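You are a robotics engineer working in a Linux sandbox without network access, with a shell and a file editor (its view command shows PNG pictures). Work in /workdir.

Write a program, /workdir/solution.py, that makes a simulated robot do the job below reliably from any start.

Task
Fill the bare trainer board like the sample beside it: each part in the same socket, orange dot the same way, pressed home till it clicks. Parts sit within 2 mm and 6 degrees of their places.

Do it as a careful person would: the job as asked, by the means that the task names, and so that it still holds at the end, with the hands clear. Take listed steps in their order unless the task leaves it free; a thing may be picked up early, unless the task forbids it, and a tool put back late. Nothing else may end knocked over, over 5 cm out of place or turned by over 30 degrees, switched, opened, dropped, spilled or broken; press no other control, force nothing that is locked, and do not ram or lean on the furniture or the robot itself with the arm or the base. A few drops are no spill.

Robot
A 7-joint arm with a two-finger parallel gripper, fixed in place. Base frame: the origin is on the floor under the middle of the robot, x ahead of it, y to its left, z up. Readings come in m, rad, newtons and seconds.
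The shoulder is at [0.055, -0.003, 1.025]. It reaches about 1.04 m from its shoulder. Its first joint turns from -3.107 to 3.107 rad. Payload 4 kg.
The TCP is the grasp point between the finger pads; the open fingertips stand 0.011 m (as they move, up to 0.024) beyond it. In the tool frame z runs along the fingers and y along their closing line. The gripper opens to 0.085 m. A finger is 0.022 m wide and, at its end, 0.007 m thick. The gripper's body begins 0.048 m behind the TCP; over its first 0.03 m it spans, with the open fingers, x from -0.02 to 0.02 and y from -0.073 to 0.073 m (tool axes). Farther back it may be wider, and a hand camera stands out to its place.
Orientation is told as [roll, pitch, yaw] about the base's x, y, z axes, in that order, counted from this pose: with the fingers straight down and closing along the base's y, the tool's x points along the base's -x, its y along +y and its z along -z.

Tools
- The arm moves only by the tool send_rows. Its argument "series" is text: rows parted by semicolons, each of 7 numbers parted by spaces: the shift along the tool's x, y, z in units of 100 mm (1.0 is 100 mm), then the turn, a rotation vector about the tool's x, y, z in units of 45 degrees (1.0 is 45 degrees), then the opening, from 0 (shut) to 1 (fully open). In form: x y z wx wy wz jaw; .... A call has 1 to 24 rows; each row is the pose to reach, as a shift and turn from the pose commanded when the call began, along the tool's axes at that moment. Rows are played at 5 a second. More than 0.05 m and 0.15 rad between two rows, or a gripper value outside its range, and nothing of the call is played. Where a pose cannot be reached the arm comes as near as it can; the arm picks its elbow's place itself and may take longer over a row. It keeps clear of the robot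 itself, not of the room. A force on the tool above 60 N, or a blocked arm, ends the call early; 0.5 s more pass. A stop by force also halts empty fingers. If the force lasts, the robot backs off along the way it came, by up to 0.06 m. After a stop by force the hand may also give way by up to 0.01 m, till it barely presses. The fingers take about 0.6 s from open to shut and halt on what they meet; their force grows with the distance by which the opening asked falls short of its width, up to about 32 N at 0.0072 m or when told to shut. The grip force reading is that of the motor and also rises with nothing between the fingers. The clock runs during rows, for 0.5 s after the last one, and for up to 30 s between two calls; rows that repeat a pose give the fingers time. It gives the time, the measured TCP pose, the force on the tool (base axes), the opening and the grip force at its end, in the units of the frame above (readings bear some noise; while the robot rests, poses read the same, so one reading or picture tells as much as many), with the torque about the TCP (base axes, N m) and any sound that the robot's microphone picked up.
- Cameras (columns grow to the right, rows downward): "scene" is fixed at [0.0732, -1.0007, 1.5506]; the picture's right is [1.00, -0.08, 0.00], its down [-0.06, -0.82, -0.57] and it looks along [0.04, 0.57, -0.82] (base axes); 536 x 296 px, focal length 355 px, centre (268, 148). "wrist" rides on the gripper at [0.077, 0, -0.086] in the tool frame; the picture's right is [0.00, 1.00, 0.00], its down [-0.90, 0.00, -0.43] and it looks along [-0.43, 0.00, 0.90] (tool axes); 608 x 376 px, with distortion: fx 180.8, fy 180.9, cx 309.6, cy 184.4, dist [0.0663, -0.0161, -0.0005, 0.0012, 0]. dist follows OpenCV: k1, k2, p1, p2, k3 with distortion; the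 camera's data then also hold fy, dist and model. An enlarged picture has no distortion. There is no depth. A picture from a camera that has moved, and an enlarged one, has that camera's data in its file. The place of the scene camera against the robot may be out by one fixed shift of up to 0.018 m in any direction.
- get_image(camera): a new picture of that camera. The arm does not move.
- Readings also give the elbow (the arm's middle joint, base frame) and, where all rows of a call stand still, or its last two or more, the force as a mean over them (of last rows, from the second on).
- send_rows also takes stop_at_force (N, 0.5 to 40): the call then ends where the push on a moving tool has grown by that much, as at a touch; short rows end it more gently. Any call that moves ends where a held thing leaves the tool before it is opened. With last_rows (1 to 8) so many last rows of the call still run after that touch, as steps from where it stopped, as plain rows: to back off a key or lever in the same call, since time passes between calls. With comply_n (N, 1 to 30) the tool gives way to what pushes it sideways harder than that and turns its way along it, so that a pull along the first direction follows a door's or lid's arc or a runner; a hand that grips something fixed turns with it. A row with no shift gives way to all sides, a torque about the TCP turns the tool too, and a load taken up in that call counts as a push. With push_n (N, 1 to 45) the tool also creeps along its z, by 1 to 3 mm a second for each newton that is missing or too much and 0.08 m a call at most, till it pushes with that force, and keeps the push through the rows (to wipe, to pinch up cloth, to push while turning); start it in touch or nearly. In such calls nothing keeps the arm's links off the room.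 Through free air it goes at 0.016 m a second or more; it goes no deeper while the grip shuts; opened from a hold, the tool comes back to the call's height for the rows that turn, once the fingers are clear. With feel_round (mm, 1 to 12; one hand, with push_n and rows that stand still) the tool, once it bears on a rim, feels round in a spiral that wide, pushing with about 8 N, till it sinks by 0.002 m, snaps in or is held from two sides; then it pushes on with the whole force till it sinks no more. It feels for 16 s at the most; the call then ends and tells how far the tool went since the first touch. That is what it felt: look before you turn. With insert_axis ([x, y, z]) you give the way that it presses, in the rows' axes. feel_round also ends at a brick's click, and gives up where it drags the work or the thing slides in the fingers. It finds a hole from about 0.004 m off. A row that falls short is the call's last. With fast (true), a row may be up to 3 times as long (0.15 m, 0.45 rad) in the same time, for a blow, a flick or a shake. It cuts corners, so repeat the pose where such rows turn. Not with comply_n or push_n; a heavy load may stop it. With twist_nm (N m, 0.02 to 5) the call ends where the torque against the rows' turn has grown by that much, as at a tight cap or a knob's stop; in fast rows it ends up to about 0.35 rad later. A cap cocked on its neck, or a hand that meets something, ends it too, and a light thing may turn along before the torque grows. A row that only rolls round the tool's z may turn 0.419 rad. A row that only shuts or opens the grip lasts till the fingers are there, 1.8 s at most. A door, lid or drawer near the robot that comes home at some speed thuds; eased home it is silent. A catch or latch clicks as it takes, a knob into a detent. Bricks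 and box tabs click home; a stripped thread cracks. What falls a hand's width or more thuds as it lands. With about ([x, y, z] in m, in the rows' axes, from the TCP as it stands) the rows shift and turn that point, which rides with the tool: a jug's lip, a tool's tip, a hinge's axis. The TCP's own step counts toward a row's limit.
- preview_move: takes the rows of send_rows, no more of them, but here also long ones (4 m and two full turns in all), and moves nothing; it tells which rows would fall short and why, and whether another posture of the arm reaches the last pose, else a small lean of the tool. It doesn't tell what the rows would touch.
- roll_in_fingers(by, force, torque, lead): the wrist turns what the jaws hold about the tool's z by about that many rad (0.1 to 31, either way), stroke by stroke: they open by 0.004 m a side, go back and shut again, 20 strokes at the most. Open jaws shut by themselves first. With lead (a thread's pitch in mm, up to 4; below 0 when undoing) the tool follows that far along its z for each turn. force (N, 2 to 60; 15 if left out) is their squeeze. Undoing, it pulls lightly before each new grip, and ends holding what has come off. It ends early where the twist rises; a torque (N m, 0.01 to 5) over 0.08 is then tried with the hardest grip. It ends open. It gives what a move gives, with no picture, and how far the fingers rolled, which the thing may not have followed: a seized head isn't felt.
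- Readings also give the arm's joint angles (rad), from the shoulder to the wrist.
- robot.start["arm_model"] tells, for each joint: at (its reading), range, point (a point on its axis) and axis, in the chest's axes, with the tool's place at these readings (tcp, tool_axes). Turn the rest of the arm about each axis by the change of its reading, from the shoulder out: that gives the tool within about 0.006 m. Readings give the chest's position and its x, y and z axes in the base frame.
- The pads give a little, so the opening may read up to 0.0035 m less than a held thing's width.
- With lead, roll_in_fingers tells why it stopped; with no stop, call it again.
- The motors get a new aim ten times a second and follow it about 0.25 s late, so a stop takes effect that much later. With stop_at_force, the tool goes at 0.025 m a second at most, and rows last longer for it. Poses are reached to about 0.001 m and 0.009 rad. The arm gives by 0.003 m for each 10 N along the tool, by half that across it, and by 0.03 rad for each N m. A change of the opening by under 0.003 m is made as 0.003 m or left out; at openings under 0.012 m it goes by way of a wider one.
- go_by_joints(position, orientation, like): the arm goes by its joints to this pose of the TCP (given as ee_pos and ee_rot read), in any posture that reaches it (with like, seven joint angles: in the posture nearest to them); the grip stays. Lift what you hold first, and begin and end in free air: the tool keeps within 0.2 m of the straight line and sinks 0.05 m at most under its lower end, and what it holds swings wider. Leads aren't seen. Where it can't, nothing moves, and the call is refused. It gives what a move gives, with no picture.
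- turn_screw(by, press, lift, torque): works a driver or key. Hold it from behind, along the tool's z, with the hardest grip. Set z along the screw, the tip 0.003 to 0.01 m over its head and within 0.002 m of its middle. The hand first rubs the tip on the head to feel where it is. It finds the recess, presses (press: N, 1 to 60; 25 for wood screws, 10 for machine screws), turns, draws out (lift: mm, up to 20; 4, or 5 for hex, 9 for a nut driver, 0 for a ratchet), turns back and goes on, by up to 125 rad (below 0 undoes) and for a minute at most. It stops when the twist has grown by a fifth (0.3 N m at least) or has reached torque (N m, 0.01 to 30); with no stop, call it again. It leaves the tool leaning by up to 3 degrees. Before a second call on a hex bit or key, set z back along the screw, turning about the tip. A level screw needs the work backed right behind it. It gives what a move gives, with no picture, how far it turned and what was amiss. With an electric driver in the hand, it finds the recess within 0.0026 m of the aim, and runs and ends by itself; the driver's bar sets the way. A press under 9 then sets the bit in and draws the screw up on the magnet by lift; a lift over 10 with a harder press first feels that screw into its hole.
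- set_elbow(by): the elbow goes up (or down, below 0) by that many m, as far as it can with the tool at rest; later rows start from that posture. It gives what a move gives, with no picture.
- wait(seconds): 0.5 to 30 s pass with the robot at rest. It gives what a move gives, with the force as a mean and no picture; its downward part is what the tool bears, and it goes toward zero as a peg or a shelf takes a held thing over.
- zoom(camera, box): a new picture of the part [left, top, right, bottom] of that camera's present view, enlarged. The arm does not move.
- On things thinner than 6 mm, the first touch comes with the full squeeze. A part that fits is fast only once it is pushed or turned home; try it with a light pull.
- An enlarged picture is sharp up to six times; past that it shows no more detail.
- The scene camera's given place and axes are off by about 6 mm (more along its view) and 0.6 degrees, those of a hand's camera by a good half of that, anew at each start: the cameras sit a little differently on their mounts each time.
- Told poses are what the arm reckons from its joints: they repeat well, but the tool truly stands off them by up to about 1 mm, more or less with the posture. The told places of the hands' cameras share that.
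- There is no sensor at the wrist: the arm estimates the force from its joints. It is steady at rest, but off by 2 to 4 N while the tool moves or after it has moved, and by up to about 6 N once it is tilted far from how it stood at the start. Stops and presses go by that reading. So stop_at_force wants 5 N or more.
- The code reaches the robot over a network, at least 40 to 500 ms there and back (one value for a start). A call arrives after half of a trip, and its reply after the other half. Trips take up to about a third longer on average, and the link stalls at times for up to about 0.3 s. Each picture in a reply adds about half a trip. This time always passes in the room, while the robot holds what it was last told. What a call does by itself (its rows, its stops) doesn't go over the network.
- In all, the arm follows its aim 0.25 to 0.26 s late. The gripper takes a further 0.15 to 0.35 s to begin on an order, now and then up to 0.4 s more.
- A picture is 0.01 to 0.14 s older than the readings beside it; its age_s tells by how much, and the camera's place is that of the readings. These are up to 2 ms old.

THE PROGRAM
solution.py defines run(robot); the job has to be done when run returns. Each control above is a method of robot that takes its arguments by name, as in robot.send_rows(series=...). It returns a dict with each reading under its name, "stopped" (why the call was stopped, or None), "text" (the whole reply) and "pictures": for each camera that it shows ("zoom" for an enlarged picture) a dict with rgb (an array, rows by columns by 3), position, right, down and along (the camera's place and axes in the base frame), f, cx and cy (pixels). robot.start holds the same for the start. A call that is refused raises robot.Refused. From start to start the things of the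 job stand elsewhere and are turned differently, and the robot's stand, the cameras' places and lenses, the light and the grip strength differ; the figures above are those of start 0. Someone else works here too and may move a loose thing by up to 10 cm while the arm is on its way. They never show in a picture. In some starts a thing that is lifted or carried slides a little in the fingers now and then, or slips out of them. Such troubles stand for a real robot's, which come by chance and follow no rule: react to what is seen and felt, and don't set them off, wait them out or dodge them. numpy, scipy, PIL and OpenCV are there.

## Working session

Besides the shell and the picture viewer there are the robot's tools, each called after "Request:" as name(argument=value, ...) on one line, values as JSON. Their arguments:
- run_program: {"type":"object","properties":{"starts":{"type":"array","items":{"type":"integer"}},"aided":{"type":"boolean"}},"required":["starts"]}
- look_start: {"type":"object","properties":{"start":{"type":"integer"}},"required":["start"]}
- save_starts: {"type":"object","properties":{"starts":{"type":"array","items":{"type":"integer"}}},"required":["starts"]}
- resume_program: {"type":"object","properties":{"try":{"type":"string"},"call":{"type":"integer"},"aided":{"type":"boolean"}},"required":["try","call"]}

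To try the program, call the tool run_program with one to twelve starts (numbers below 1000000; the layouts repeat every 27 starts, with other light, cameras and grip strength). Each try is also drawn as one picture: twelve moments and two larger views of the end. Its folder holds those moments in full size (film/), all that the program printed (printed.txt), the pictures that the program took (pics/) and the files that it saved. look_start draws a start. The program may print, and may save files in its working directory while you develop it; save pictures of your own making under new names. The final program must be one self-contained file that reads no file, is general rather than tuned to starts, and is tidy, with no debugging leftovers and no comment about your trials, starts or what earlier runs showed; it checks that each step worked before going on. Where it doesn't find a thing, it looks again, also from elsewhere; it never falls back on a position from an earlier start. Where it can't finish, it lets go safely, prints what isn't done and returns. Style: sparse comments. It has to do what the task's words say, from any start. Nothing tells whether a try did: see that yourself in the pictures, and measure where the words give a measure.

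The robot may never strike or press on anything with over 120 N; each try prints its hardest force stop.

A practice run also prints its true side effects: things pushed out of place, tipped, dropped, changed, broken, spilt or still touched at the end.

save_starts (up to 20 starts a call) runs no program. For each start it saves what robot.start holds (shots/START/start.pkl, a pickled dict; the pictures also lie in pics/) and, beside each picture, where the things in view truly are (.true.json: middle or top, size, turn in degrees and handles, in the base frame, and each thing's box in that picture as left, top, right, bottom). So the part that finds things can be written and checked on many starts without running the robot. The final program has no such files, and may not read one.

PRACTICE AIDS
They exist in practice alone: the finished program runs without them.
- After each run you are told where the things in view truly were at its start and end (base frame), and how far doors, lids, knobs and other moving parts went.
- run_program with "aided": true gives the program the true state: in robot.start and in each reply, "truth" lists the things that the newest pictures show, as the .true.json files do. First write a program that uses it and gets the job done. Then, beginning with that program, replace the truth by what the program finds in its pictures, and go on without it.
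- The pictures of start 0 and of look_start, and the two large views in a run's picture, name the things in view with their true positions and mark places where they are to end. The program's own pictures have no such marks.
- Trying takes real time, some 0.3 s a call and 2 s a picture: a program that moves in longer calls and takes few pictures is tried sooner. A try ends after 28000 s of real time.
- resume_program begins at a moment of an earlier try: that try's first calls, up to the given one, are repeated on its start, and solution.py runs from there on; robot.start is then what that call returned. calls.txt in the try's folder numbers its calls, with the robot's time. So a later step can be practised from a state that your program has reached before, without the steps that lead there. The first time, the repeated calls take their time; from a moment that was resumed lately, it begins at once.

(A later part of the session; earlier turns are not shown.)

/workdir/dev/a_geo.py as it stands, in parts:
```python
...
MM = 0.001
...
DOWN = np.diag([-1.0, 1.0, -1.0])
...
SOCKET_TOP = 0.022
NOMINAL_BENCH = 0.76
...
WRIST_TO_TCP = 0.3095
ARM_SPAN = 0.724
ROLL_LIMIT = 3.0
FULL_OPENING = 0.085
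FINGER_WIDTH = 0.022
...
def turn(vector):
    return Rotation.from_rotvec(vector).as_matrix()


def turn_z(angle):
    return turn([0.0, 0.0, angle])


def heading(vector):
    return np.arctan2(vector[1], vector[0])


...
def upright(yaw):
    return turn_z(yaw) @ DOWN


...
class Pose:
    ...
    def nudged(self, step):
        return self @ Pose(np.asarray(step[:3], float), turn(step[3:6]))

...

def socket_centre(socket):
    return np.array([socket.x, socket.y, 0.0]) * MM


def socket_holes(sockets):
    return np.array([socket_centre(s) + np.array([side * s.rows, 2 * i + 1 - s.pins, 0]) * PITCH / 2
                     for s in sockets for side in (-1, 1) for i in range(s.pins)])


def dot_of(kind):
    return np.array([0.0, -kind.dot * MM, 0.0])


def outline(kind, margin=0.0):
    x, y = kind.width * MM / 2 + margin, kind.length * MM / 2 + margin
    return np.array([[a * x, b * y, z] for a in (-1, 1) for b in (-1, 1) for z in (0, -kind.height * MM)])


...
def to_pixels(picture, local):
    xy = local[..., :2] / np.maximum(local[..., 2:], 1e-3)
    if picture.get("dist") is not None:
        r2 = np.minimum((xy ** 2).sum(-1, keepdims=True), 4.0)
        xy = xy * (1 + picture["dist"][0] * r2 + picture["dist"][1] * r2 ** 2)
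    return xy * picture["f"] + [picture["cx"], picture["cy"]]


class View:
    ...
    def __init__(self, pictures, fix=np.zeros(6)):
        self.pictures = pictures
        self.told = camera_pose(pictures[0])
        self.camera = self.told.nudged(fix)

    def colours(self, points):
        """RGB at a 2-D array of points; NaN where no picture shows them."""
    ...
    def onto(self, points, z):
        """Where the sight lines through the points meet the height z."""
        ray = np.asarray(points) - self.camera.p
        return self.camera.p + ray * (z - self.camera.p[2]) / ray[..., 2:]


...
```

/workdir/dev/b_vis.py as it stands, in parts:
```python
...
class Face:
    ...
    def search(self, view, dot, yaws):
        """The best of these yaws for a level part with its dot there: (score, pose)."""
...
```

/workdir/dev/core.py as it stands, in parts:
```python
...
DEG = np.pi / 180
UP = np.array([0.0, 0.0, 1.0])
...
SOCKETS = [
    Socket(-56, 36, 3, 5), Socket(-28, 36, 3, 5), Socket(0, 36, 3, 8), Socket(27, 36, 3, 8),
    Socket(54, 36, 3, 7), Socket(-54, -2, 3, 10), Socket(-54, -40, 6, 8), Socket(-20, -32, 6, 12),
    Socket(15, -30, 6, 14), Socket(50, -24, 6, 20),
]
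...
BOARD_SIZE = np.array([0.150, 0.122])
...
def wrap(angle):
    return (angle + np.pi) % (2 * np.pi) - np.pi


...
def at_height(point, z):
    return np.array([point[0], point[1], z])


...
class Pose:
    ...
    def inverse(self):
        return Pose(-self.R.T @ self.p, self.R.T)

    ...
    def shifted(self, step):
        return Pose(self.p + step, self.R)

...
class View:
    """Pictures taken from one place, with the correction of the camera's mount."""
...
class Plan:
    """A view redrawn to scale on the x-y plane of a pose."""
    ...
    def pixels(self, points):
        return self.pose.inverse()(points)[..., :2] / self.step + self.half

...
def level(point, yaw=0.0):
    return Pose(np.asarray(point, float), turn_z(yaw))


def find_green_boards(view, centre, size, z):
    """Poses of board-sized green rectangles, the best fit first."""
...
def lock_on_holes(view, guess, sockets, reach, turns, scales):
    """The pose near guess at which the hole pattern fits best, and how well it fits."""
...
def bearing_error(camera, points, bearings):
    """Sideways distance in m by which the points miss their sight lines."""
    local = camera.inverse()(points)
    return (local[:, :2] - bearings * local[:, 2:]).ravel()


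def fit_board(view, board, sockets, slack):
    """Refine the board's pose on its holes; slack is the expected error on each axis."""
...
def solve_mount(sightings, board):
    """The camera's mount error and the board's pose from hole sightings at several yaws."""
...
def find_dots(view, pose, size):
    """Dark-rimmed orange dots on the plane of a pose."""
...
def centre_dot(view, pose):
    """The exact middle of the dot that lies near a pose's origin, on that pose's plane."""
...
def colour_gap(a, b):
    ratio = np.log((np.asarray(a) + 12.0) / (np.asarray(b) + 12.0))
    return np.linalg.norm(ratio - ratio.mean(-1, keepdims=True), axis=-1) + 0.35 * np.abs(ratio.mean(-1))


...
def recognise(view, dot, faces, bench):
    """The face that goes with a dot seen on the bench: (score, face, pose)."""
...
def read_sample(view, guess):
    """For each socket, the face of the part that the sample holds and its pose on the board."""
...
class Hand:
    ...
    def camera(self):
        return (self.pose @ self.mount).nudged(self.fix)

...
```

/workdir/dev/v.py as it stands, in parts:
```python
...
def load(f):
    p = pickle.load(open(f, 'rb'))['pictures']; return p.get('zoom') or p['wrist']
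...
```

Request:
run_program(starts=[0,3,5,7,12,13], aided=true)

```text
start 0: the program ran to its end; ended at 40 s after 50 calls; force stops 0; side effects: none; picture: runs/007_start0/film.png
truly, at the start (base frame, m): white ceramic chip middle [0.313, -0.502, 0.766], turned 159.0 degrees; purple boot chip middle [0.198, -0.569, 0.766], turned -69.0 degrees; black carrier chip middle [0.335, -0.651, 0.766], turned 54.0 degrees; battery module middle [0.259, -0.514, 0.767], turned 153.0 degrees; lamp bar middle [0.083, -0.764, 0.767], turned 175.0 degrees; clock oscillator middle [0.236, -0.697, 0.767], turned 64.0 degrees; switch block middle [0.31, -0.562, 0.767], turned 84.0 degrees; tape relay middle [0.245, -0.613, 0.767], turned -79.0 degrees; digit display middle [0.286, -0.644, 0.767], turned -7.0 degrees; digit display middle [0.214, -0.747, 0.767], turned 47.0 degrees; bare trainer board middle [0.04, -0.585, 0.771], turned 180.0 degrees; debug probe middle [0.346, -0.728, 0.764], turned 180.0 degrees
truly, at the end (base frame, m): white ceramic chip middle [0.313, -0.502, 0.766], turned 159.0 degrees; purple boot chip middle [0.198, -0.569, 0.766], turned -69.0 degrees; black carrier chip middle [0.335, -0.651, 0.766], turned 54.0 degrees; battery module middle [0.259, -0.514, 0.767], turned 153.0 degrees; lamp bar middle [0.083, -0.764, 0.767], turned 175.0 degrees; clock oscillator middle [0.236, -0.697, 0.767], turned 64.0 degrees; switch block middle [0.31, -0.562, 0.767], turned 84.0 degrees; tape relay middle [0.245, -0.613, 0.767], turned -79.0 degrees; digit display middle [0.286, -0.644, 0.767], turned -7.0 degrees; digit display middle [0.214, -0.747, 0.767], turned 47.0 degrees; debug probe middle [0.346, -0.728, 0.764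], turned 180.0 degrees; cream debug wire middle [0.431, -0.786, 0.782]; green debug wire middle [0.428, -0.79, 0.785]; blue debug wire middle [0.429, -0.789, 0.78]; purple debug wire middle [0.427, -0.792, 0.778]; orange jumper wire middle [0.5, -0.809, 0.849]
mount [ 0.07655058  0.00038032 -0.08634584] [[0.0004, -0.9026, -0.4306], [1.0, 0.0002, 0.0006], [-0.0005, -0.4306, 0.9026]]
[(array([ 0.032, -0.578,  0.777]), np.float64(-3.14)), (array([-0.162, -0.574,  0.777]), np.float64(-3.23))]
[(array([ 0.045, -0.589,  0.777]), np.float64(-3.14)), (array([-0.15 , -0.587,  0.777]), np.float64(-3.22))]
   mount [ 0.0766  0.0001 -0.086 ] [-0.3502 -0.3497  1.5417]
2 2 [ 0.03805131 -0.58928647  0.777     ] -3.141592653589793 [-1.405, 0.824, 0.197, 1.218, -0.162, 1.112, -1.529]
   mount [ 0.0769 -0.0003 -0.0859] [-0.3499 -0.3499  1.5423]
2 4 [ 0.04355131 -0.58778647  0.777     ] -3.141592653589793 [-1.731, 0.717, -0.223, 1.457, 0.178, 0.984, -0.112]
   mount [ 0.0769 -0.0002 -0.0861] [-0.3476 -0.3489  1.543 ]
2 2 [ 0.04205131 -0.58078647  0.777     ] -3.141592653589793 [-1.967, 0.913, -0.593, 1.18, 0.497, 1.189, 1.377]
   mount [ 0.0768  0.0006 -0.0862] [-0.3497 -0.3478  1.5427]
2 4 [ 0.03405131 -0.58428647  0.777     ] -3.141592653589793 [-1.4, 0.955, 0.379, 0.972, -0.319, 1.264, -2.464]
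6 6 0.007071053080395069
6 6 0.008062241540991609

start 3: the program ran to its end; ended at 57 s after 50 calls; force stops 0; side effects: none; picture: runs/007_start3/film.png
truly, at the start (base frame, m): white ceramic chip middle [0.219, -0.47, 0.766], turned -81.0 degrees; purple boot chip middle [0.211, -0.397, 0.766], turned 91.0 degrees; black carrier chip middle [0.153, -0.431, 0.766], turned 54.0 degrees; battery module middle [0.059, -0.579, 0.767], turned -113.0 degrees; lamp bar middle [0.111, -0.577, 0.767], turned -120.0 degrees; clock oscillator middle [0.163, -0.694, 0.767], turned 104.0 degrees; switch block middle [0.16, -0.385, 0.767], turned -43.0 degrees; tape relay middle [0.169, -0.566, 0.767], turned -24.0 degrees; digit display middle [0.179, -0.649, 0.767], turned -140.0 degrees; digit display middle [0.15, -0.475, 0.767], turned -61.0 degrees; finished sample board middle [-0.137, -0.499, 0.776], turned 177.0 degrees; bare trainer board middle [0.04, -0.485, 0.771], turned 180.0 degrees; dead logic chip middle [-0.11, -0.649, 0.768], turned -173.0 degrees; dead logic chip middle [-0.09, -0.647, 0.768], turned -179.0 degrees; scrap tray middle [-0.09, -0.645, 0.77], turned 180.0 degrees; dead logic chip middle [-0.07, -0.645, 0.768], turned 175.0 degrees
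truly, at the end (base frame, m): white ceramic chip middle [0.219, -0.47, 0.766], turned -81.0 degrees; purple boot chip middle [0.211, -0.397, 0.766], turned 91.0 degrees; black carrier chip middle [0.153, -0.431, 0.766], turned 54.0 degrees; battery module middle [0.059, -0.579, 0.767], turned -113.0 degrees; lamp bar middle [0.111, -0.577, 0.767], turned -120.0 degrees; clock oscillator middle [0.163, -0.694, 0.767], turned 104.0 degrees; switch block middle [0.16, -0.385, 0.767], turned -43.0 degrees; tape relay middle [0.169, -0.566, 0.767], turned -24.0 degrees; digit display middle [0.179, -0.649, 0.767], turned -140.0 degrees; digit display middle [0.15, -0.475, 0.767], turned -61.0 degrees; debug probe middle [0.346, -0.628, 0.764], turned 180.0 degrees; cream debug wire middle [0.431, -0.686, 0.782]; green debug wire middle [0.428, -0.69, 0.785]; blue debug wire middle [0.43, -0.689, 0.78]; purple debug wire middle [0.428, -0.692, 0.778]; bare trainer board middle [0.04, -0.485, 0.771], turned 180.0 degrees
mount [ 0.07668676  0.00012033 -0.08612367] [[-0.0004, -0.9027, -0.4303], [1.0, -0.0001, -0.0008], [0.0007, -0.4303, 0.9027]]
[(array([ 0.044, -0.485,  0.777]), np.float64(0.0))]
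[(array([ 0.037, -0.487,  0.777]), np.float64(-3.14)), (array([-0.137, -0.515,  0.777]), np.float64(-3.2))]
   mount [ 0.0769 -0.0001 -0.0863] [-0.3491 -0.3494  1.5431]
2 2 [ 0.03832255 -0.48431467  0.777     ] -3.141592653589793 [-1.487, 0.618, 0.028, 1.632, -0.021, 0.89, -1.616]
   mount [ 0.077  -0.0002 -0.0859] [-0.3481 -0.3504  1.5434]
2 4 [ 0.03782255 -0.48631467  0.777     ] -3.141592653589793 [-1.904, 0.552, -0.4, 1.829, 0.286, 0.812, -0.213]
   mount [ 0.077   0.0002 -0.0863] [-0.3488 -0.3482  1.5436]
2 2 [ 0.04032255 -0.48631467  0.777     ] -3.141592653589793 [-2.21, 0.789, -0.812, 1.592, 0.634, 1.042, 1.215]
   mount [ 0.0766  0.     -0.086 ] [-0.3478 -0.3494  1.5439]
2 4 [ 0.04082252 -0.48331467  0.777     ] 0.0 [-2.112, 1.049, -1.192, 1.414, 0.974, 1.333, 2.831]
6 6 0.0029999999999612867
6 6 0.003999999999967051

start 5: the program ran to its end; ended at 64 s after 50 calls; force stops 0; side effects: none; picture: runs/007_start5/film.png
truly, at the start (base frame, m): white ceramic chip middle [0.309, -0.671, 0.766], turned 4.0 degrees; purple boot chip middle [0.146, -0.491, 0.766], turned -99.0 degrees; black carrier chip middle [0.296, -0.573, 0.766], turned 84.0 degrees; battery module middle [0.268, -0.527, 0.767], turned -106.0 degrees; lamp bar middle [0.35, -0.626, 0.767], turned 123.0 degrees; clock oscillator middle [0.394, -0.481, 0.767], turned 119.0 degrees; switch block middle [0.48, -0.562, 0.767], turned -122.0 degrees; tape relay middle [0.289, -0.776, 0.767], turned 3.0 degrees; digit display middle [0.412, -0.527, 0.767], turned 77.0 degrees; digit display middle [0.456, -0.511, 0.767], turned 117.0 degrees; finished sample board middle [-0.051, -0.6, 0.776], turned 175.0 degrees; bare trainer board middle [0.14, -0.585, 0.771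], turned 180.0 degrees; dead logic chip middle [-0.01, -0.749, 0.768], turned -173.0 degrees; dead logic chip middle [0.01, -0.747, 0.768], turned -179.0 degrees; scrap tray middle [0.01, -0.745, 0.77], turned 180.0 degrees; dead logic chip middle [0.03, -0.745, 0.768], turned 175.0 degrees
truly, at the end (base frame, m): white ceramic chip middle [0.309, -0.671, 0.766], turned 4.0 degrees; purple boot chip middle [0.146, -0.491, 0.766], turned -99.0 degrees; black carrier chip middle [0.296, -0.573, 0.766], turned 84.0 degrees; battery module middle [0.268, -0.527, 0.767], turned -106.0 degrees; lamp bar middle [0.35, -0.626, 0.767], turned 123.0 degrees; clock oscillator middle [0.394, -0.481, 0.767], turned 119.0 degrees; switch block middle [0.48, -0.562, 0.767], turned -122.0 degrees; tape relay middle [0.289, -0.776, 0.767], turned 3.0 degrees; digit display middle [0.412, -0.527, 0.767], turned 77.0 degrees; digit display middle [0.456, -0.511, 0.767], turned 117.0 degrees; debug probe middle [0.446, -0.728, 0.764], turned 180.0 degrees; cream debug wire middle [0.531, -0.786, 0.782]; green debug wire middle [0.528, -0.79, 0.785]; blue debug wire middle [0.529, -0.789, 0.78]; purple debug wire middle [0.527, -0.793, 0.778]; bare trainer board middle [0.14, -0.585, 0.771], turned 180.0 degrees
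mount [ 0.07670348 -0.00014954 -0.08610804] [[0.0003, -0.9024, -0.431], [1.0, 0.0005, -0.0003], [0.0005, -0.431, 0.9024]]
[(array([ 0.158, -0.587,  0.777]), np.float64(0.02)), (array([-0.027, -0.611,  0.777]), np.float64(-3.23))]
[(array([ 0.145, -0.59 ,  0.777]), np.float64(-3.14)), (array([-0.048, -0.62 ,  0.777]), np.float64(-3.24))]
   mount [ 0.0767  0.0002 -0.086 ] [-0.3498 -0.3497  1.5412]
2 2 [ 0.13802931 -0.5885638   0.777     ] -3.141592653589793 [-1.227, 0.866, 0.236, 1.134, -0.192, 1.162, -1.688]
   mount [ 0.077  -0.0001 -0.0859] [-0.3484 -0.3502  1.5427]
2 4 [ 0.14252932 -0.58856382  0.777     ] -3.141592653589793 [-1.525, 0.73, -0.188, 1.426, 0.145, 1.002, -0.265]
   mount [ 0.0767  0.0001 -0.0862] [-0.3478 -0.3486  1.5437]
2 2 [ 0.14252931 -0.5825638   0.777     ] -3.141592653589793 [-1.789, 0.899, -0.557, 1.194, 0.463, 1.169, 1.232]
   mount [ 0.0767 -0.0001 -0.0864] [-0.3498 -0.3496  1.5405]
2 4 [ 0.13552931 -0.5840638   0.777     ] -3.141592653589793 [-1.246, 0.984, 0.398, 0.908, -0.339, 1.3, -2.531]
6 6 0.0053851617122213395
6 6 0.004472133569883336

start 7: the program ran to its end; ended at 58 s after 50 calls; force stops 0; side effects: none; picture: runs/007_start7/film.png
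truly, at the start (base frame, m): white ceramic chip middle [0.272, -0.679, 0.766], turned -48.0 degrees; purple boot chip middle [0.184, -0.621, 0.766], turned 10.0 degrees; black carrier chip middle [0.345, -0.601, 0.766], turned -49.0 degrees; battery module middle [0.242, -0.564, 0.767], turned -150.0 degrees; lamp bar middle [0.157, -0.685, 0.767], turned -145.0 degrees; clock oscillator middle [0.269, -0.612, 0.767], turned 55.0 degrees; switch block middle [0.208, -0.518, 0.767], turned -66.0 degrees; tape relay middle [0.386, -0.532, 0.767], turned 47.0 degrees; digit display middle [0.203, -0.713, 0.767], turned -96.0 degrees; digit display middle [0.283, -0.556, 0.767], turned -70.0 degrees
truly, at the end (base frame, m): white ceramic chip middle [0.272, -0.679, 0.766], turned -48.0 degrees; purple boot chip middle [0.184, -0.621, 0.766], turned 10.0 degrees; black carrier chip middle [0.345, -0.601, 0.766], turned -49.0 degrees; battery module middle [0.242, -0.564, 0.767], turned -150.0 degrees; lamp bar middle [0.157, -0.685, 0.767], turned -145.0 degrees; clock oscillator middle [0.269, -0.612, 0.767], turned 55.0 degrees; switch block middle [0.208, -0.518, 0.767], turned -66.0 degrees; tape relay middle [0.386, -0.532, 0.767], turned 47.0 degrees; digit display middle [0.203, -0.713, 0.767], turned -96.0 degrees; digit display middle [0.283, -0.556, 0.767], turned -70.0 degrees; debug probe middle [0.346, -0.728, 0.764], turned 180.0 degrees; cream debug wire middle [0.431, -0.786, 0.782]; green debug wire middle [0.428, -0.79, 0.785]; blue debug wire middle [0.429, -0.789, 0.78]; purple debug wire middle [0.427, -0.792, 0.778]; bare trainer board middle [0.04, -0.585, 0.771], turned 180.0 degrees
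mount [ 0.07646581  0.00015136 -0.08563064] [[-0.0006, -0.9031, -0.4293], [1.0, -0.0003, -0.0008], [0.0006, -0.4293, 0.9031]]
[(array([ 0.014, -0.57 ,  0.777]), np.float64(-3.14)), (array([-0.161, -0.591,  0.777]), np.float64(0.18))]
[(array([ 0.039, -0.586,  0.777]), np.float64(-3.14)), (array([-0.131, -0.606,  0.777]), np.float64(0.16))]
   mount [ 0.0762  0.0002 -0.0861] [-0.3471 -0.3486  1.5423]
2 2 [ 0.04109017 -0.58472967  0.777     ] 0.0 [-1.262, 0.852, 0.508, 1.232, -0.407, 1.161, -1.358]
   mount [ 0.0765 -0.0003 -0.0856] [-0.3499 -0.3489  1.5447]
2 4 [ 0.0390902  -0.58422966  0.777     ] -3.141592653589793 [-1.548, 0.695, 0.108, 1.478, -0.08, 0.97, 0.101]
   mount [ 0.0767  0.0001 -0.0857] [-0.3512 -0.3507  1.5426]
2 2 [ 0.03909017 -0.58622967  0.777     ] 0.0 [-1.854, 0.855, -0.302, 1.189, 0.244, 1.138, 1.548]
   mount [ 0.0765  0.0003 -0.0859] [-0.3482 -0.3497  1.5429]
2 4 [ 0.0408835  -0.58597999  0.777     ] -3.1494664225106668 [-1.293, 0.99, 0.682, 0.993, -0.578, 1.325, -2.325]
6 6 0.006999999999993646
6 6 0.0036055496114224222

start 12: the program ran to its end; ended at 52 s after 50 calls; force stops 0; side effects: none; picture: runs/007_start12/film.png
truly, at the start (base frame, m): white ceramic chip middle [0.388, -0.569, 0.766], turned 151.0 degrees; purple boot chip middle [0.304, -0.694, 0.766], turned 36.0 degrees; black carrier chip middle [0.3, -0.616, 0.766], turned 148.0 degrees; battery module middle [0.333, -0.462, 0.767], turned 38.0 degrees; lamp bar middle [0.361, -0.661, 0.767], turned 62.0 degrees; clock oscillator middle [0.227, -0.74, 0.767], turned -59.0 degrees; switch block middle [0.424, -0.515, 0.767], turned -94.0 degrees; tape relay middle [0.296, -0.484, 0.767], turned 178.0 degrees; digit display middle [0.216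, -0.626, 0.767], turned 110.0 degrees; digit display middle [0.427, -0.48, 0.767], turned 71.0 degrees; bare trainer board middle [0.14, -0.535, 0.771], turned 180.0 degrees
truly, at the end (base frame, m): white ceramic chip middle [0.388, -0.569, 0.766], turned 151.0 degrees; purple boot chip middle [0.304, -0.694, 0.766], turned 36.0 degrees; black carrier chip middle [0.3, -0.616, 0.766], turned 148.0 degrees; battery module middle [0.333, -0.462, 0.767], turned 38.0 degrees; lamp bar middle [0.361, -0.661, 0.767], turned 62.0 degrees; clock oscillator middle [0.227, -0.74, 0.767], turned -59.0 degrees; switch block middle [0.424, -0.515, 0.767], turned -94.0 degrees; tape relay middle [0.296, -0.484, 0.767], turned 178.0 degrees; digit display middle [0.216, -0.626, 0.767], turned 110.0 degrees; digit display middle [0.427, -0.48, 0.767], turned 71.0 degrees; debug probe middle [0.446, -0.678, 0.764], turned 180.0 degrees; cream debug wire middle [0.531, -0.736, 0.782]; green debug wire middle [0.528, -0.74, 0.785]; blue debug wire middle [0.529, -0.739, 0.78]; purple debug wire middle [0.527, -0.743, 0.778]; bare trainer board middle [0.14, -0.535, 0.771], turned 180.0 degrees
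mount [ 0.07738287  0.00012179 -0.08611583] [[0.0003, -0.9027, -0.4302], [1.0, 0.0013, -0.0022], [0.0025, -0.4302, 0.9027]]
[(array([ 0.152, -0.548,  0.777]), np.float64(-3.14))]
[(array([ 0.14 , -0.539,  0.777]), np.float64(-3.14)), (array([-0.048, -0.546,  0.777]), np.float64(-3.19))]
   mount [ 0.0774  0.0002 -0.0862] [-0.3466 -0.3507  1.5406]
2 2 [ 0.13662616 -0.5361895   0.777     ] -3.141592653589793 [-1.216, 0.754, 0.19, 1.365, -0.143, 1.038, -1.714]
   mount [ 0.0765  0.0002 -0.0861] [-0.3466 -0.3474  1.5428]
2 4 [ 0.13912613 -0.53818951  0.777     ] 0.0 [-1.552, 0.627, -0.222, 1.639, 0.169, 0.887, -0.305]
   mount [ 0.0766 -0.0004 -0.0861] [-0.3527 -0.3465  1.5429]
2 2 [ 0.14112613 -0.53618951  0.777     ] 0.0 [-1.874, 0.815, -0.632, 1.417, 0.506, 1.077, 1.15]
   mount [ 0.0777 -0.0004 -0.0858] [-0.3509 -0.352   1.5419]
2 4 [ 0.13762616 -0.5341895   0.777     ] -3.141592653589793 [-1.798, 1.063, -1.018, 1.141, 0.866, 1.354, 2.875]
6 6 0.0036055496113916305
6 6 0.003605549611330046

start 13: the program ran to its end; ended at 39 s after 50 calls; force stops 0; side effects: none; picture: runs/007_start13/film.png
truly, at the start (base frame, m): white ceramic chip middle [0.311, -0.487, 0.766], turned 96.0 degrees; purple boot chip middle [0.382, -0.396, 0.766], turned 107.0 degrees; black carrier chip middle [0.137, -0.676, 0.766], turned 153.0 degrees; battery module middle [0.329, -0.611, 0.767], turned 98.0 degrees; lamp bar middle [0.268, -0.609, 0.767], turned 124.0 degrees; clock oscillator middle [0.238, -0.41, 0.767], turned 97.0 degrees; switch block middle [0.414, -0.529, 0.767], turned -154.0 degrees; tape relay middle [0.176, -0.577, 0.767], turned 5.0 degrees; digit display middle [0.224, -0.531, 0.767], turned -120.0 degrees; digit display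 middle [0.337, -0.44, 0.767], turned -83.0 degrees
truly, at the end (base frame, m): white ceramic chip middle [0.311, -0.487, 0.766], turned 96.0 degrees; purple boot chip middle [0.382, -0.396, 0.766], turned 107.0 degrees; black carrier chip middle [0.137, -0.676, 0.766], turned 153.0 degrees; battery module middle [0.329, -0.611, 0.767], turned 98.0 degrees; lamp bar middle [0.268, -0.609, 0.767], turned 124.0 degrees; clock oscillator middle [0.238, -0.41, 0.767], turned 97.0 degrees; switch block middle [0.414, -0.529, 0.767], turned -154.0 degrees; tape relay middle [0.176, -0.577, 0.767], turned 5.0 degrees; digit display middle [0.224, -0.531, 0.767], turned -120.0 degrees; digit display middle [0.337, -0.44, 0.767], turned -83.0 degrees; debug probe middle [0.396, -0.628, 0.764], turned 180.0 degrees; cream debug wire middle [0.481, -0.686, 0.782]; green debug wire middle [0.478, -0.69, 0.785]; blue debug wire middle [0.48, -0.689, 0.78]; purple debug wire middle [0.478, -0.692, 0.778]; bare trainer board middle [0.09, -0.485, 0.771], turned 180.0 degrees
mount [ 0.07639996  0.00033015 -0.08610033] [[-0.0006, -0.9023, -0.4312], [1.0, -0.0002, -0.001], [0.0008, -0.4312, 0.9023]]
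[(array([ 0.062, -0.469,  0.777]), np.float64(-3.14)), (array([-0.138, -0.457,  0.777]), np.float64(-3.14))]
[(array([ 0.094, -0.484,  0.777]), np.float64(-3.14)), (array([-0.1  , -0.472,  0.777]), np.float64(-3.2))]
   mount [ 0.0767  0.0003 -0.0861] [-0.3507 -0.3505  1.5409]
2 2 [ 0.09150116 -0.48883213  0.777     ] 0.0 [-0.953, 0.709, 0.714, 1.634, -0.525, 1.005, -1.307]
   mount [ 0.0767 -0.0001 -0.086 ] [-0.3479 -0.3497  1.5442]
2 4 [ 0.09350116 -0.48333213  0.777     ] 0.0 [-1.278, 0.518, 0.311, 1.85, -0.215, 0.805, 0.129]
   mount [ 0.0772 -0.0003 -0.0863] [-0.3486 -0.3471  1.5425]
2 2 [ 0.08850119 -0.48183212  0.777     ] -3.141592653589793 [-1.703, 0.62, -0.129, 1.641, 0.096, 0.888, 1.539]
   mount [ 0.077   0.0003 -0.0861] [-0.3494 -0.349   1.542 ]
2 4 [ 0.08750119 -0.48783212  0.777     ] -3.141592653589793 [-0.949, 0.867, 0.956, 1.475, -0.742, 1.183, -2.168]
6 6 0.004000000000022562
6 6 0.0019999999999620703
```

```bash
cd /workdir/dev; cat > t4.py <<'EOF'
from core import *
import pickle,json,time,sys
np.set_printoptions(precision=2,suppress=True,linewidth=170)
for s in [0,3,5,7,12,13]:
    t0=time.time()
    D=pickle.load(open(f'../runs/007_start{s}/D.pkl','rb'))
    sight=[]; board=None; sc=[]
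    for k in range(4):
        v=View(D[f'b{k}'])
        if board is None:
            g=find_green_boards(v,D['spots'][0][0],0.3,0.777)[0].shifted(UP*0.005)
            c=[lock_on_holes(v,g@level([0,0,0],f),SOCKETS,0.006,np.arange(-2,2.1,.5)*DEG,np.arange(.94,1.061,.01)) for f in (0,np.pi)]
            b,q=max(c,key=lambda x:x[1]); sc+= [round(float(x[1]),3) for x in c]; board=b
        else:
            b,q=lock_on_holes(v,board,SOCKETS,0.014,np.arange(-1,1.1,.5)*DEG,np.arange(.98,1.021,.01)); sc.append(round(float(q),3))
        b,h,be=fit_board(v,b,SOCKETS,np.repeat([0.005,0.02],3)); sight.append((v.told,h,be)); sc.append((len(h),round(float(bearing_error(v.camera,b(h),be).std()*1e3),3)))
    fix,board,w=solve_mount(sight,board)
    # stand-in for the touch
    dz=0.782-board.p[2]; board=board.shifted(UP*dz); fix[:3]+=sight[0][0].R.T@(UP*dz)
    print(s,sc,'fix',fix*1e3,board.p*1e3,round(board.yaw/DEG,2),round(w*1e3,2),round(time.time()-t0,1))
    v=View(D['s'],fix); g=find_green_boards(v,D['spots'][1][0],0.3,0.777)[0].shifted(UP*0.005)
    L=read_sample(v,g)
    if L is None: print('no sample'); continue
    print('   ',[(f.kind.name[:5],round(p.yaw/DEG)%360,round(float(colour_gap(f.colour,f.kind.colour)),2)) for f,p in L],round(time.time()-t0,1))
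    faces=[f for f,p in L][1:]
    T=json.load(open(f'../shots/{s}/pics/000_scene.true.json'))['things'][:10]
    pickle.dump((fix,board,L),open(f'cal{s}.pkl','wb'))
    for k in range(2):
        v=View(D[f't{k}'],fix); dots=find_dots(v,level(at_height(v.camera.p,0.7725)),(0.3,0.4)); out=[];junk=[]
        for d in dots:
            if np.all(np.abs(board.inverse()(d)[:2])<BOARD_SIZE/2): continue
            q,f,p=recognise(v,d,faces,0.76)
            if f is None: continue
            t=min(T,key=lambda t:np.linalg.norm(np.array(t['centre'][:2])-d[:2]))
            if np.linalg.norm(np.array(t['centre'][:2])-d[:2])<0.03:
                out.append(f"{t['name'][:5]}/{f.kind.name[:5]} {q:.2f} {np.linalg.norm(p.p[:2]-t['centre'][:2])*1e3:.1f} {wrap(p.yaw-t['yaw']*DEG-np.pi)/DEG:.0f}")
            else: junk.append(round(float(q),2))
        print('   ',len(dots),'; '.join(out),'junk',sorted(junk)[-4:],round(time.time()-t0,1))
EOF
python3 t4.py
```

```text
0 [0.06, 0.2, (192, 0.078), 0.2, (192, 0.077), 0.2, (191, 0.075), 0.2, (194, 0.084)] fix [ 3.8   0.58  4.51 -2.86  1.04  0.21] [  41.19 -585.17  782.  ] 0.23 0.23 8.6
no sample
3 [0.059, 0.2, (190, 0.093), 0.2, (192, 0.073), 0.2, (193, 0.077), 0.2, (194, 0.087)] fix [-0.55  2.81 -5.78 -1.03 -4.4  -2.07] [  41.45 -485.38  782.  ] -0.29 0.25 8.7
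no sample
5 [0.059, 0.2, (191, 0.083), 0.2, (192, 0.074), 0.2, (192, 0.079), 0.2, (193, 0.087)] fix [ 2.14  0.87  3.62 -2.02  3.03  1.49] [ 141.89 -585.42  782.  ] -0.07 0.29 7.6
no sample
7 [0.062, 0.2, (190, 0.107), 0.2, (192, 0.1), 0.2, (191, 0.101), 0.2, (191, 0.102)] fix [-0.98 -0.64 -8.59 -9.64  0.78  0.53] [  42.   -585.36  782.  ] -0.1 0.13 8.4
no sample
12 [0.057, 0.2, (185, 0.115), 0.2, (191, 0.086), 0.2, (190, 0.092), 0.2, (191, 0.093)] fix [-0.22  0.08  6.99  4.03  1.69 -0.16] [ 140.86 -535.8   782.  ] -0.17 0.22 8.3
no sample
13 [0.061, 0.2, (191, 0.094), 0.2, (194, 0.08), 0.2, (192, 0.084), 0.2, (193, 0.09)] fix [ 3.42 -2.4   2.99  2.83 -1.18 -0.91] [  91.89 -485.33  782.  ] -0.02 0.21 8.2
no sample
```

```bash
cd /workdir/dev; cat > t5.py <<'EOF'
from core import *
import pickle
ims=[]
for s,fix in [(0,[3.8,.58,4.51,-2.86,1.04,.21]),(7,[-0.98,-0.64,-8.59,-9.64,0.78,0.53])]:
    D=pickle.load(open(f'../runs/007_start{s}/D.pkl','rb')); v=View(D['s'],np.array(fix)*1e-3)
    g=find_green_boards(v,D['spots'][1][0],0.3,0.777)[0].shifted(UP*0.0145)
    dots=find_dots(v,g,BOARD_SIZE+.03); pl=Plan(v,g,BOARD_SIZE+.03,0.00025); im=pl.rgb.astype(np.uint8).copy()
    for d in dots:
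        c=centre_dot(v,Pose(d,g.R)); cv2.circle(im,tuple(int(a) for a in pl.pixels(d if c is None else c)),13,(255,0,255) if c is None else (0,255,255),1)
    ims.append(im)
cv2.imwrite('../pics/m.png',np.hstack(ims)[...,::-1])
EOF
python3 t5.py
```

```text
(no output)
```

View /workdir/pics/m.png

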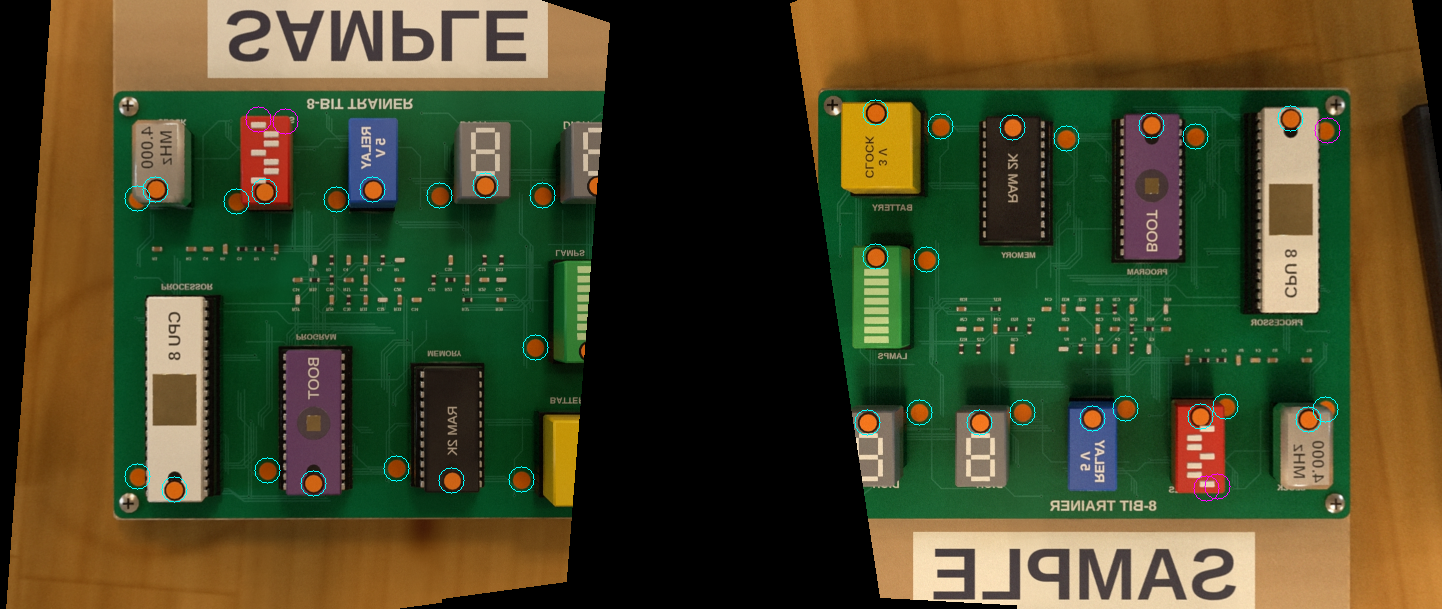

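```bash
cd /workdir/dev; python3 - <<'EOF'
s=open('a_geo.py').read()
s=s.replace("ROLL_LIMIT = 3.0\n","ROLL_LIMIT = 3.04\nTIP = 0.024\n")
s=s.replace('''def socket_centre(''','''CAMERA_MOUNT = Pose(np.array([0.0767, 0.0, -0.0861]), turn([0.0, -25.5 * DEG, 0.0]) @ turn_z(np.pi / 2))


def socket_centre(''')
open('a_geo.py','w').write(s)
EOF
cat > c_hand.py <<'EOF'
class Hand:
    """The arm, the gripper and the wrist camera."""

    def __init__(self, robot):
        self.robot = robot
        self.take(robot.start)
        self.pose = self.measured
        self.jaw = min(1.0, self.gap / FULL_OPENING)
        self.lens = robot.start["pictures"]["wrist"]
        self.shoulder = np.array(robot.start["chest position"]) + [*robot.start["arm_model"]["point"][0][:2], 0.0]
        self.fix = np.zeros(6)

    def take(self, reply):
        self.measured = Pose(np.array(reply["ee_pos"]),
                             Rotation.from_euler("xyz", reply["ee_rot"]).as_matrix() @ DOWN)
        self.gap = reply["finger_gap"]
        self.force = np.array(reply["ft_force"])
        self.reply = reply

    def rows(self, poses, opening=None, **options):
        """Play rows through these poses; self.pose stays the origin of the next call."""
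        if opening is not None:
            self.jaw = float(np.clip(opening / FULL_OPENING, 0, 1))
        lines = []
        for pose in poses:
            step = self.pose.inverse() @ pose
            numbers = [*step.p * 10, *Rotation.from_matrix(step.R).as_rotvec() / (45 * DEG), self.jaw]
            lines.append(" ".join("%.5f" % n for n in numbers))
        self.take(self.robot.send_rows(series="; ".join(lines), **options))
        miss = poses[-1].inverse() @ self.measured
        astray = np.linalg.norm(miss.p) > 0.012 or Rotation.from_matrix(miss.R).magnitude() > 0.05
        self.pose = self.measured if self.reply["stopped"] or astray else poses[-1]
        return self.reply["stopped"]

    def roll(self, pose):
        """How far the wrist is from the middle of its range."""
        return wrap(pose.yaw - np.pi - heading(pose.p - self.shoulder))

    def within_roll(self, pose):
        roll = self.roll(pose)
        return Pose(pose.p, turn_z(np.clip(roll, -ROLL_LIMIT, ROLL_LIMIT) - roll) @ pose.R)

    def reaches(self, pose):
        return np.linalg.norm(pose.p - WRIST_TO_TCP * pose.R[:, 2] - self.shoulder) <= ARM_SPAN

    def leaned(self, pose):
        """The pose, leaned outward as far as the arm's span asks."""
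        out = at_height(pose.p - self.shoulder, 0.0)
        across = np.cross(out, UP) / np.linalg.norm(out)
        for _ in range(120):
            if self.reaches(pose):
                break
            pose = Pose(pose.p, turn(across * 0.5 * DEG) @ pose.R)
        return pose

    def path(self, goal, stride):
        start = self.pose
        swing = wrap(heading(goal.p - self.shoulder) - heading(start.p - self.shoulder))
        spin = self.roll(goal) - self.roll(start) + swing
        lean = Rotation.from_matrix(goal.R @ (turn_z(spin) @ start.R).T).as_rotvec()
        n = int(max(np.linalg.norm(goal.p - start.p) / stride, (abs(spin) + np.linalg.norm(lean)) / 0.12)) + 1
        return [Pose(start.p + (goal.p - start.p) * t, turn(lean * t) @ turn_z(spin * t) @ start.R)
                for t in np.arange(1, n + 1) / n]

    def move(self, goal, opening=None, stride=0.035, **options):
        """Go straight to the goal; tells why the arm stopped short, if it did."""
        poses = self.path(goal, stride) + [goal]
        for first in range(0, len(poses), 24):
            stopped = self.rows(poses[first:first + 24], opening, **options)
            if stopped:
                return stopped
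        return None

    def grip(self, opening):
        self.rows([self.pose] * 4, opening)

    def look(self, points=None, grain=0.0):
        """A view of the points, in as many enlarged pictures as a pixel of that size asks."""
        if points is None:
            pictures = [self.robot.get_image(camera="wrist")["pictures"]["wrist"]]
        else:
            pictures = [self.robot.zoom(camera="wrist", box=box)["pictures"]["zoom"]
                        for box in self.tiles(points, grain)]
        view = View(pictures, self.fix)
        self.pose = view.tool
        return view

    def tiles(self, points, grain):
        local = (self.pose @ CAMERA_MOUNT).nudged(self.fix).inverse()(points)
        full = np.array(self.lens["rgb"].shape[1::-1], float)
        uv = np.clip(to_pixels(self.lens, local), 0, full)
        low, span = uv.min(0), np.ptp(uv, axis=0) + 1
        zoom = np.clip(np.linalg.norm(local.mean(0)) / self.lens["f"] / grain, 1.2, 6.0)
        count = np.ceil(span / (0.88 * full / zoom) - 0.1).clip(1).astype(int)
        size = full * np.clip((span / count / (0.86 * full)).max(), 1 / 6, 0.85)
        for cell in np.ndindex(*count):
            middle = np.clip(low + (np.array(cell) + 0.5) * span / count, size / 2, full - size / 2)
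            yield [int(round(v)) for v in (*(middle - size / 2), *(middle + size / 2))]

    def viewpoint(self, target, yaw, height):
        """The tool's pose from which the camera, this high, sees all round the target."""
        R = upright(yaw)
        pose = Pose(target + (UP + 0.18 * R[:, 0]) * height - R @ CAMERA_MOUNT.p, R)
        return self.leaned(self.within_roll(pose))


def rectangle(pose, size):
    return pose([[a * size[0] / 2, b * size[1] / 2, 0] for a in (-1, 0, 1) for b in (-1, 0, 1)])


EOF
python3 - <<'EOF'
s=open('/workdir/dev/a_geo.py').read()
s=s.replace("        self.camera = self.told.nudged(fix)\n","        self.camera = self.told.nudged(fix)\n        self.tool = self.told @ CAMERA_MOUNT.inverse()\n")
open('/workdir/dev/a_geo.py','w').write(s)
EOF
cat > x2.py <<'EOF'
import pickle
LOG = open('log.txt', 'w')
np.set_printoptions(precision=2, suppress=True, linewidth=170)
def log(*a): print(*a, file=LOG, flush=True)
GRASP = np.array([[0, 1, 0], [-1, 0, 0], [0, 0, -1.0]]).T @ np.eye(3)
def run(robot):
    hand = Hand(robot)
    scene = View([robot.start['pictures']['scene']])
    mid = scene.onto(scene.camera.p + scene.camera.R[:, 2], NOMINAL_BENCH)
    spots = sorted(find_green_boards(scene, mid, 1.2, NOMINAL_BENCH + 0.017)[:2], key=lambda s: -s.p[0])
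    board = level(at_height(spots[0].p + [0.008, -0.007, 0], 0.782)); sight = []
    for yaw in [0, 180, 90]:
        hand.move(hand.viewpoint(board.p, yaw * DEG, 0.17))
        v = hand.look(rectangle(board, BOARD_SIZE + .01), 0.3 * MM)
        b, q = lock_on_holes(v, board, SOCKETS, 0.014, np.arange(-1, 1.1, .5) * DEG, np.arange(.96, 1.041, .01))
        b, h, be = fit_board(v, b, SOCKETS, np.repeat([0.005, 0.02], 3)); sight.append((v.told, h, be))
    hand.fix, board, w = solve_mount(sight, board); log('cal', hand.fix * 1e3, board.p * 1e3, w * 1e3)
    zs = []
    for P in [board(socket_centre(SOCKETS[9])), board([0.11, 0.06, -0.022])]:
        hand.move(Pose(at_height(P, 0.84), upright(0)), 0.0)
        hand.move(Pose(P + UP * (TIP + 0.014), upright(0)))
        st = hand.move(Pose(P + UP * (TIP - 0.014), upright(0)), stride=0.0013, stop_at_force=5)
        log(hand.reply['text'][:330].replace('\n', ' | ')); v = hand.look(); log('touch', v.tool.p * 1e3, (v.tool.p[2] - TIP) * 1e3); zs.append(v.tool.p[2] - TIP)
        hand.move(hand.pose.shifted(UP * 0.06))
    bench = zs[1]; dz = bench + SOCKET_TOP - board.p[2]; board = board.shifted(UP * dz); hand.fix[:3] += sight[0][0].R.T @ (UP * dz)
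    hand.move(hand.viewpoint(spots[1].p + [0.008, -0.007, 0], 90 * DEG, 0.18), 0.085)
    v = hand.look(rectangle(spots[1].shifted(np.array([0.008, -0.007, 0.01])), BOARD_SIZE + .02), 0.2 * MM)
    L = read_sample(v, find_green_boards(v, spots[1].p, 0.3, 0.777)[0].shifted(UP * 0.005))
    log([(f.kind.name[:5], round(p.yaw / DEG) % 360, round(float(colour_gap(f.colour, f.kind.colour)), 2)) for f, p in L])
    pickle.dump((hand.fix, (board.p, board.R), bench, v.pictures), open('cal.pkl', 'wb'))
    for i, (x, y, yw), offs in [(2, (0.245, -0.613, -79), [(0, 2.5), (0, 2), (0, 1.5), (0, 1), (0, .6), (0, 0)]),
                                (7, (0.313, -0.502, 159), None),
                                (3, (0.31, -0.562, 84), [(2.5, 0), (2, 0), (1.5, 0), (1, 0), (.6, 0), (0, 0)]),
                                (9, (0.313, -0.502, 159), [(0, 0)]), (6, (0.259, -0.514, 153), [(0, 0)])]:
        if offs is None: continue
        face, place = L[i]; kind = face.kind; H = kind.height * MM
        part = level([x, y, bench + H], (yw + 180) * DEG)
        def grasp(part): return Pose(at_height(part.p, bench + 0.004 + TIP), upright(part.yaw + np.pi / 2))
        hand.move(hand.within_roll(grasp(part).shifted(UP * 0.05)), kind.width * MM + 0.012)
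        hand.move(hand.within_roll(grasp(part).shifted(UP * 0.025)))
        v = hand.look(part(outline(kind, 0.008)), 1.0)
        d = min(find_dots(v, part, 0.08), key=lambda d: np.linalg.norm(d - part(dot_of(kind))))
        d = centre_dot(v, level(d)); q, part = face.search(v, d, np.arange(0, 360, 3) * DEG); log('---', kind.name, q, part.p * 1e3, part.yaw / DEG)
        hand.move(hand.within_roll(grasp(part))); hand.grip(0.0); log('grip', hand.gap, hand.reply['grasp_force'], hand.force)
        v = hand.look(part(outline(kind, 0.004)), 1.0)
        d = centre_dot(v, level(part(dot_of(kind)))); q, part = face.search(v, d, [part.yaw])
        held = v.tool.inverse() @ part; log('held', q, held.p * 1e3, wrap(part.yaw + np.pi / 2 - v.tool.yaw) / DEG)
        held = Pose(np.zeros(3), upright(np.pi / 2).T); held.p = v.tool.inverse()(d) - held.R @ dot_of(kind)
        hand.move(hand.pose.shifted(UP * 0.05))
        goal = board @ place @ held.inverse()
        hand.move(goal.shifted(UP * 0.028)); hand.move(goal.shifted(UP * 0.018))
        v = hand.look(np.vstack([(hand.pose @ held)(outline(kind, 0.004)), board(socket_holes([SOCKETS[i]]))]), 1.0)
        d2 = centre_dot(v, v.tool @ held @ level(dot_of(kind))); log('dot moved', (v.tool.inverse()(d2) - held(dot_of(kind))) * 1e3)
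        v = hand.look(rectangle(board @ place, (0.09, 0.06)), 1.0)
        b, h, be = fit_board(v, board, SOCKETS, np.r_[[0.001] * 3, [0.002] * 3]); log('board', len(h), (b.p - board.p) * 1e3)
        goal = b @ place @ held.inverse()
        for ox, oy in offs:
            g = goal.shifted(np.array([ox, oy, 0]) * MM)
            hand.move(g.shifted(UP * 0.006)); v = hand.look((hand.pose @ held)(outline(kind, 0.008)), 1.0); log('off', ox, oy, 'at', (v.tool.p - goal.p) * 1e3, hand.force)
            hand.move(g.shifted(UP * 0.005))
            for z in [3.5, 2.5, 1.5, 0.5, -0.5, -1.5] + ([-2.5, -3.5, -4.5, -5.5, -6.5, -8] if (ox, oy) == (0, 0) else []):
                hand.rows([g.shifted(UP * z * MM)] * 3)
                log('    z', z, (hand.measured.p - goal.p) * 1e3, hand.force, hand.reply['stopped'], [l for l in hand.reply['text'].split('\n') if 'click' in l or 'sound' in l])
            if (ox, oy) == (0, 0): break
            if hand.measured.p[2] - goal.p[2] < 0.0015: log('went in'); break
        hand.rows([hand.pose.shifted(UP * 0.0)]); hand.move(g.shifted(UP * 0.0)); hand.grip(kind.width * MM + 0.006); hand.move(g.shifted(UP * 0.03))
        v = hand.look((b @ place)(outline(kind, 0.01)), 1.0); d = centre_dot(v, b @ place @ level(dot_of(kind)))
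        log('final', None if d is None else (d - (b @ place)(dot_of(kind))) * 1e3)
        hand.move(g.shifted(UP * 0.05))
EOF
cat a_geo.py b_vis.py c_hand.py > core.py; cat core.py x2.py > ../solution.py
```

```text
(no output)
```

Request:
run_program(starts=[0], aided=true)

```text
start 0: the program crashed; ended at 84 s after 65 calls; force stops 0; side effects: none; picture: runs/008_start0/film.png
truly, at the start (base frame, m): white ceramic chip middle [0.313, -0.502, 0.766], turned 159.0 degrees; purple boot chip middle [0.198, -0.569, 0.766], turned -69.0 degrees; black carrier chip middle [0.335, -0.651, 0.766], turned 54.0 degrees; battery module middle [0.259, -0.514, 0.767], turned 153.0 degrees; lamp bar middle [0.083, -0.764, 0.767], turned 175.0 degrees; clock oscillator middle [0.236, -0.697, 0.767], turned 64.0 degrees; switch block middle [0.31, -0.562, 0.767], turned 84.0 degrees; tape relay middle [0.245, -0.613, 0.767], turned -79.0 degrees; digit display middle [0.286, -0.644, 0.767], turned -7.0 degrees; digit display middle [0.214, -0.747, 0.767], turned 47.0 degrees; bare trainer board middle [0.04, -0.585, 0.771], turned 180.0 degrees; debug probe middle [0.346, -0.728, 0.764], turned 180.0 degrees
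truly, at the end (base frame, m): white ceramic chip middle [0.313, -0.502, 0.766], turned 159.0 degrees; purple boot chip middle [0.198, -0.569, 0.766], turned -69.0 degrees; black carrier chip middle [0.335, -0.651, 0.766], turned 54.0 degrees; battery module middle [0.259, -0.514, 0.767], turned 153.0 degrees; lamp bar middle [0.083, -0.764, 0.767], turned 175.0 degrees; clock oscillator middle [0.236, -0.697, 0.767], turned 64.0 degrees; switch block middle [0.262, -0.584, 0.767], turned 84.0 degrees; tape relay middle [0.042, -0.549, 0.786], turned -180.0 degrees; digit display middle [0.286, -0.644, 0.767], turned -7.0 degrees; digit display middle [0.214, -0.747, 0.767], turned 47.0 degrees; debug probe middle [0.346, -0.728, 0.764], turned 180.0 degrees; cream debug wire middle [0.431, -0.786, 0.782]; green debug wire middle [0.428, -0.79, 0.785]; blue debug wire middle [0.429, -0.789, 0.78]; purple debug wire middle [0.427, -0.792, 0.778]; bare trainer board middle [0.04, -0.585, 0.771], turned -180.0 degrees
Traceback (most recent call last):
  File "solution.py", line 596, in run
    d = min(find_dots(v, part, 0.08), key=lambda d: np.linalg.norm(d - part(dot_of(kind))))
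ValueError: min() iterable argument is empty
```

```bash
cd /workdir; cat $(ls -d runs/* | tail -1)/log.txt
```

```text
cal [ 3.79  2.41  1.21 -1.6   1.67  0.1 ] [  41.05 -585.09  785.76] 0.31707127668177115
time: 31.2 | ee_pos: [0.0908, -0.6091, 0.805] | ee_rot: [0.0, 0.002, 0.002] | ft_force: [-1.7, -1.1, 0.9] | moment: [0.14, -0.26, 0.09] | finger_gap: 0.0 | grasp_force: 23.3 | joint angles: [-1.477, 0.935, 0.094, 1.168, -0.086, 1.04, -1.566] | elbow: [0.087, -0.3382, 1.2743] | joints allow a turn about the tool's z of: [1.92, -5.236] | chest positi
touch [  91.29 -608.98  805.01] 781.0104035528086
time: 39.8 | ee_pos: [0.1506, -0.5247, 0.7834] | ee_rot: [0.0, 0.002, 0.0] | ft_force: [-0.2, -0.2, 2.1] | moment: [0.14, -0.06, 0.11] | finger_gap: 0.0 | grasp_force: 25.6 | joint angles: [-1.34, 0.819, 0.101, 1.527, -0.099, 0.803, -1.66] | elbow: [0.1248, -0.301, 1.3121] | joints allow a turn about the tool's z of: [2.094, -5.585] | chest positio
touch [ 150.63 -524.38  783.55] 759.5479265588339
[('digit', 0, 0.14), ('digit', 0, 0.15), ('relay', 0, 0.48), ('switc', 0, 0.42), ('oscil', 0, 0.16), ('lamp ', 0, 0.16), ('batte', 0, 0.22), ('black', 0, 0.07), ('purpl', 0, 0.18), ('white', 0, 0.1)]
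--- relay 0.67461586 [ 244.67 -613.35  772.55] -258.99999999999994
grip 0.0124 31.8 [0.6 0.5 0.1]
held 0.46383518 [ 0.48  0.3  14.72] 0.7397540564946398
dot moved [-0.03  0.06  0.  ]
board 63 [-0.4   0.16 -0.09]
off 0 2.5 at [-0.19  2.36  5.16] [-0.4 -0.9  0.2]
    z 3.5 [-0.48  1.99  4.49] [ 1.  -0.3 -0.1] None []
    z 2.5 [-0.48  2.09  3.19] [ 1.3 -0.3  0.5] None []
    z 1.5 [-0.18  1.09  2.39] [ 1.9 -2.2 -0.2] None []
    z 0.5 [-0.18  0.79  1.59] [ 1.3 -2.4  1. ] None []
    z -0.5 [-0.18  0.79  0.89] [ 1.4 -2.3  2.4] None []
    z -1.5 [-0.18  0.79  0.89] [ 1.3 -1.6  4.1] None []
went in
final [0.28 1.21 0.  ]
```

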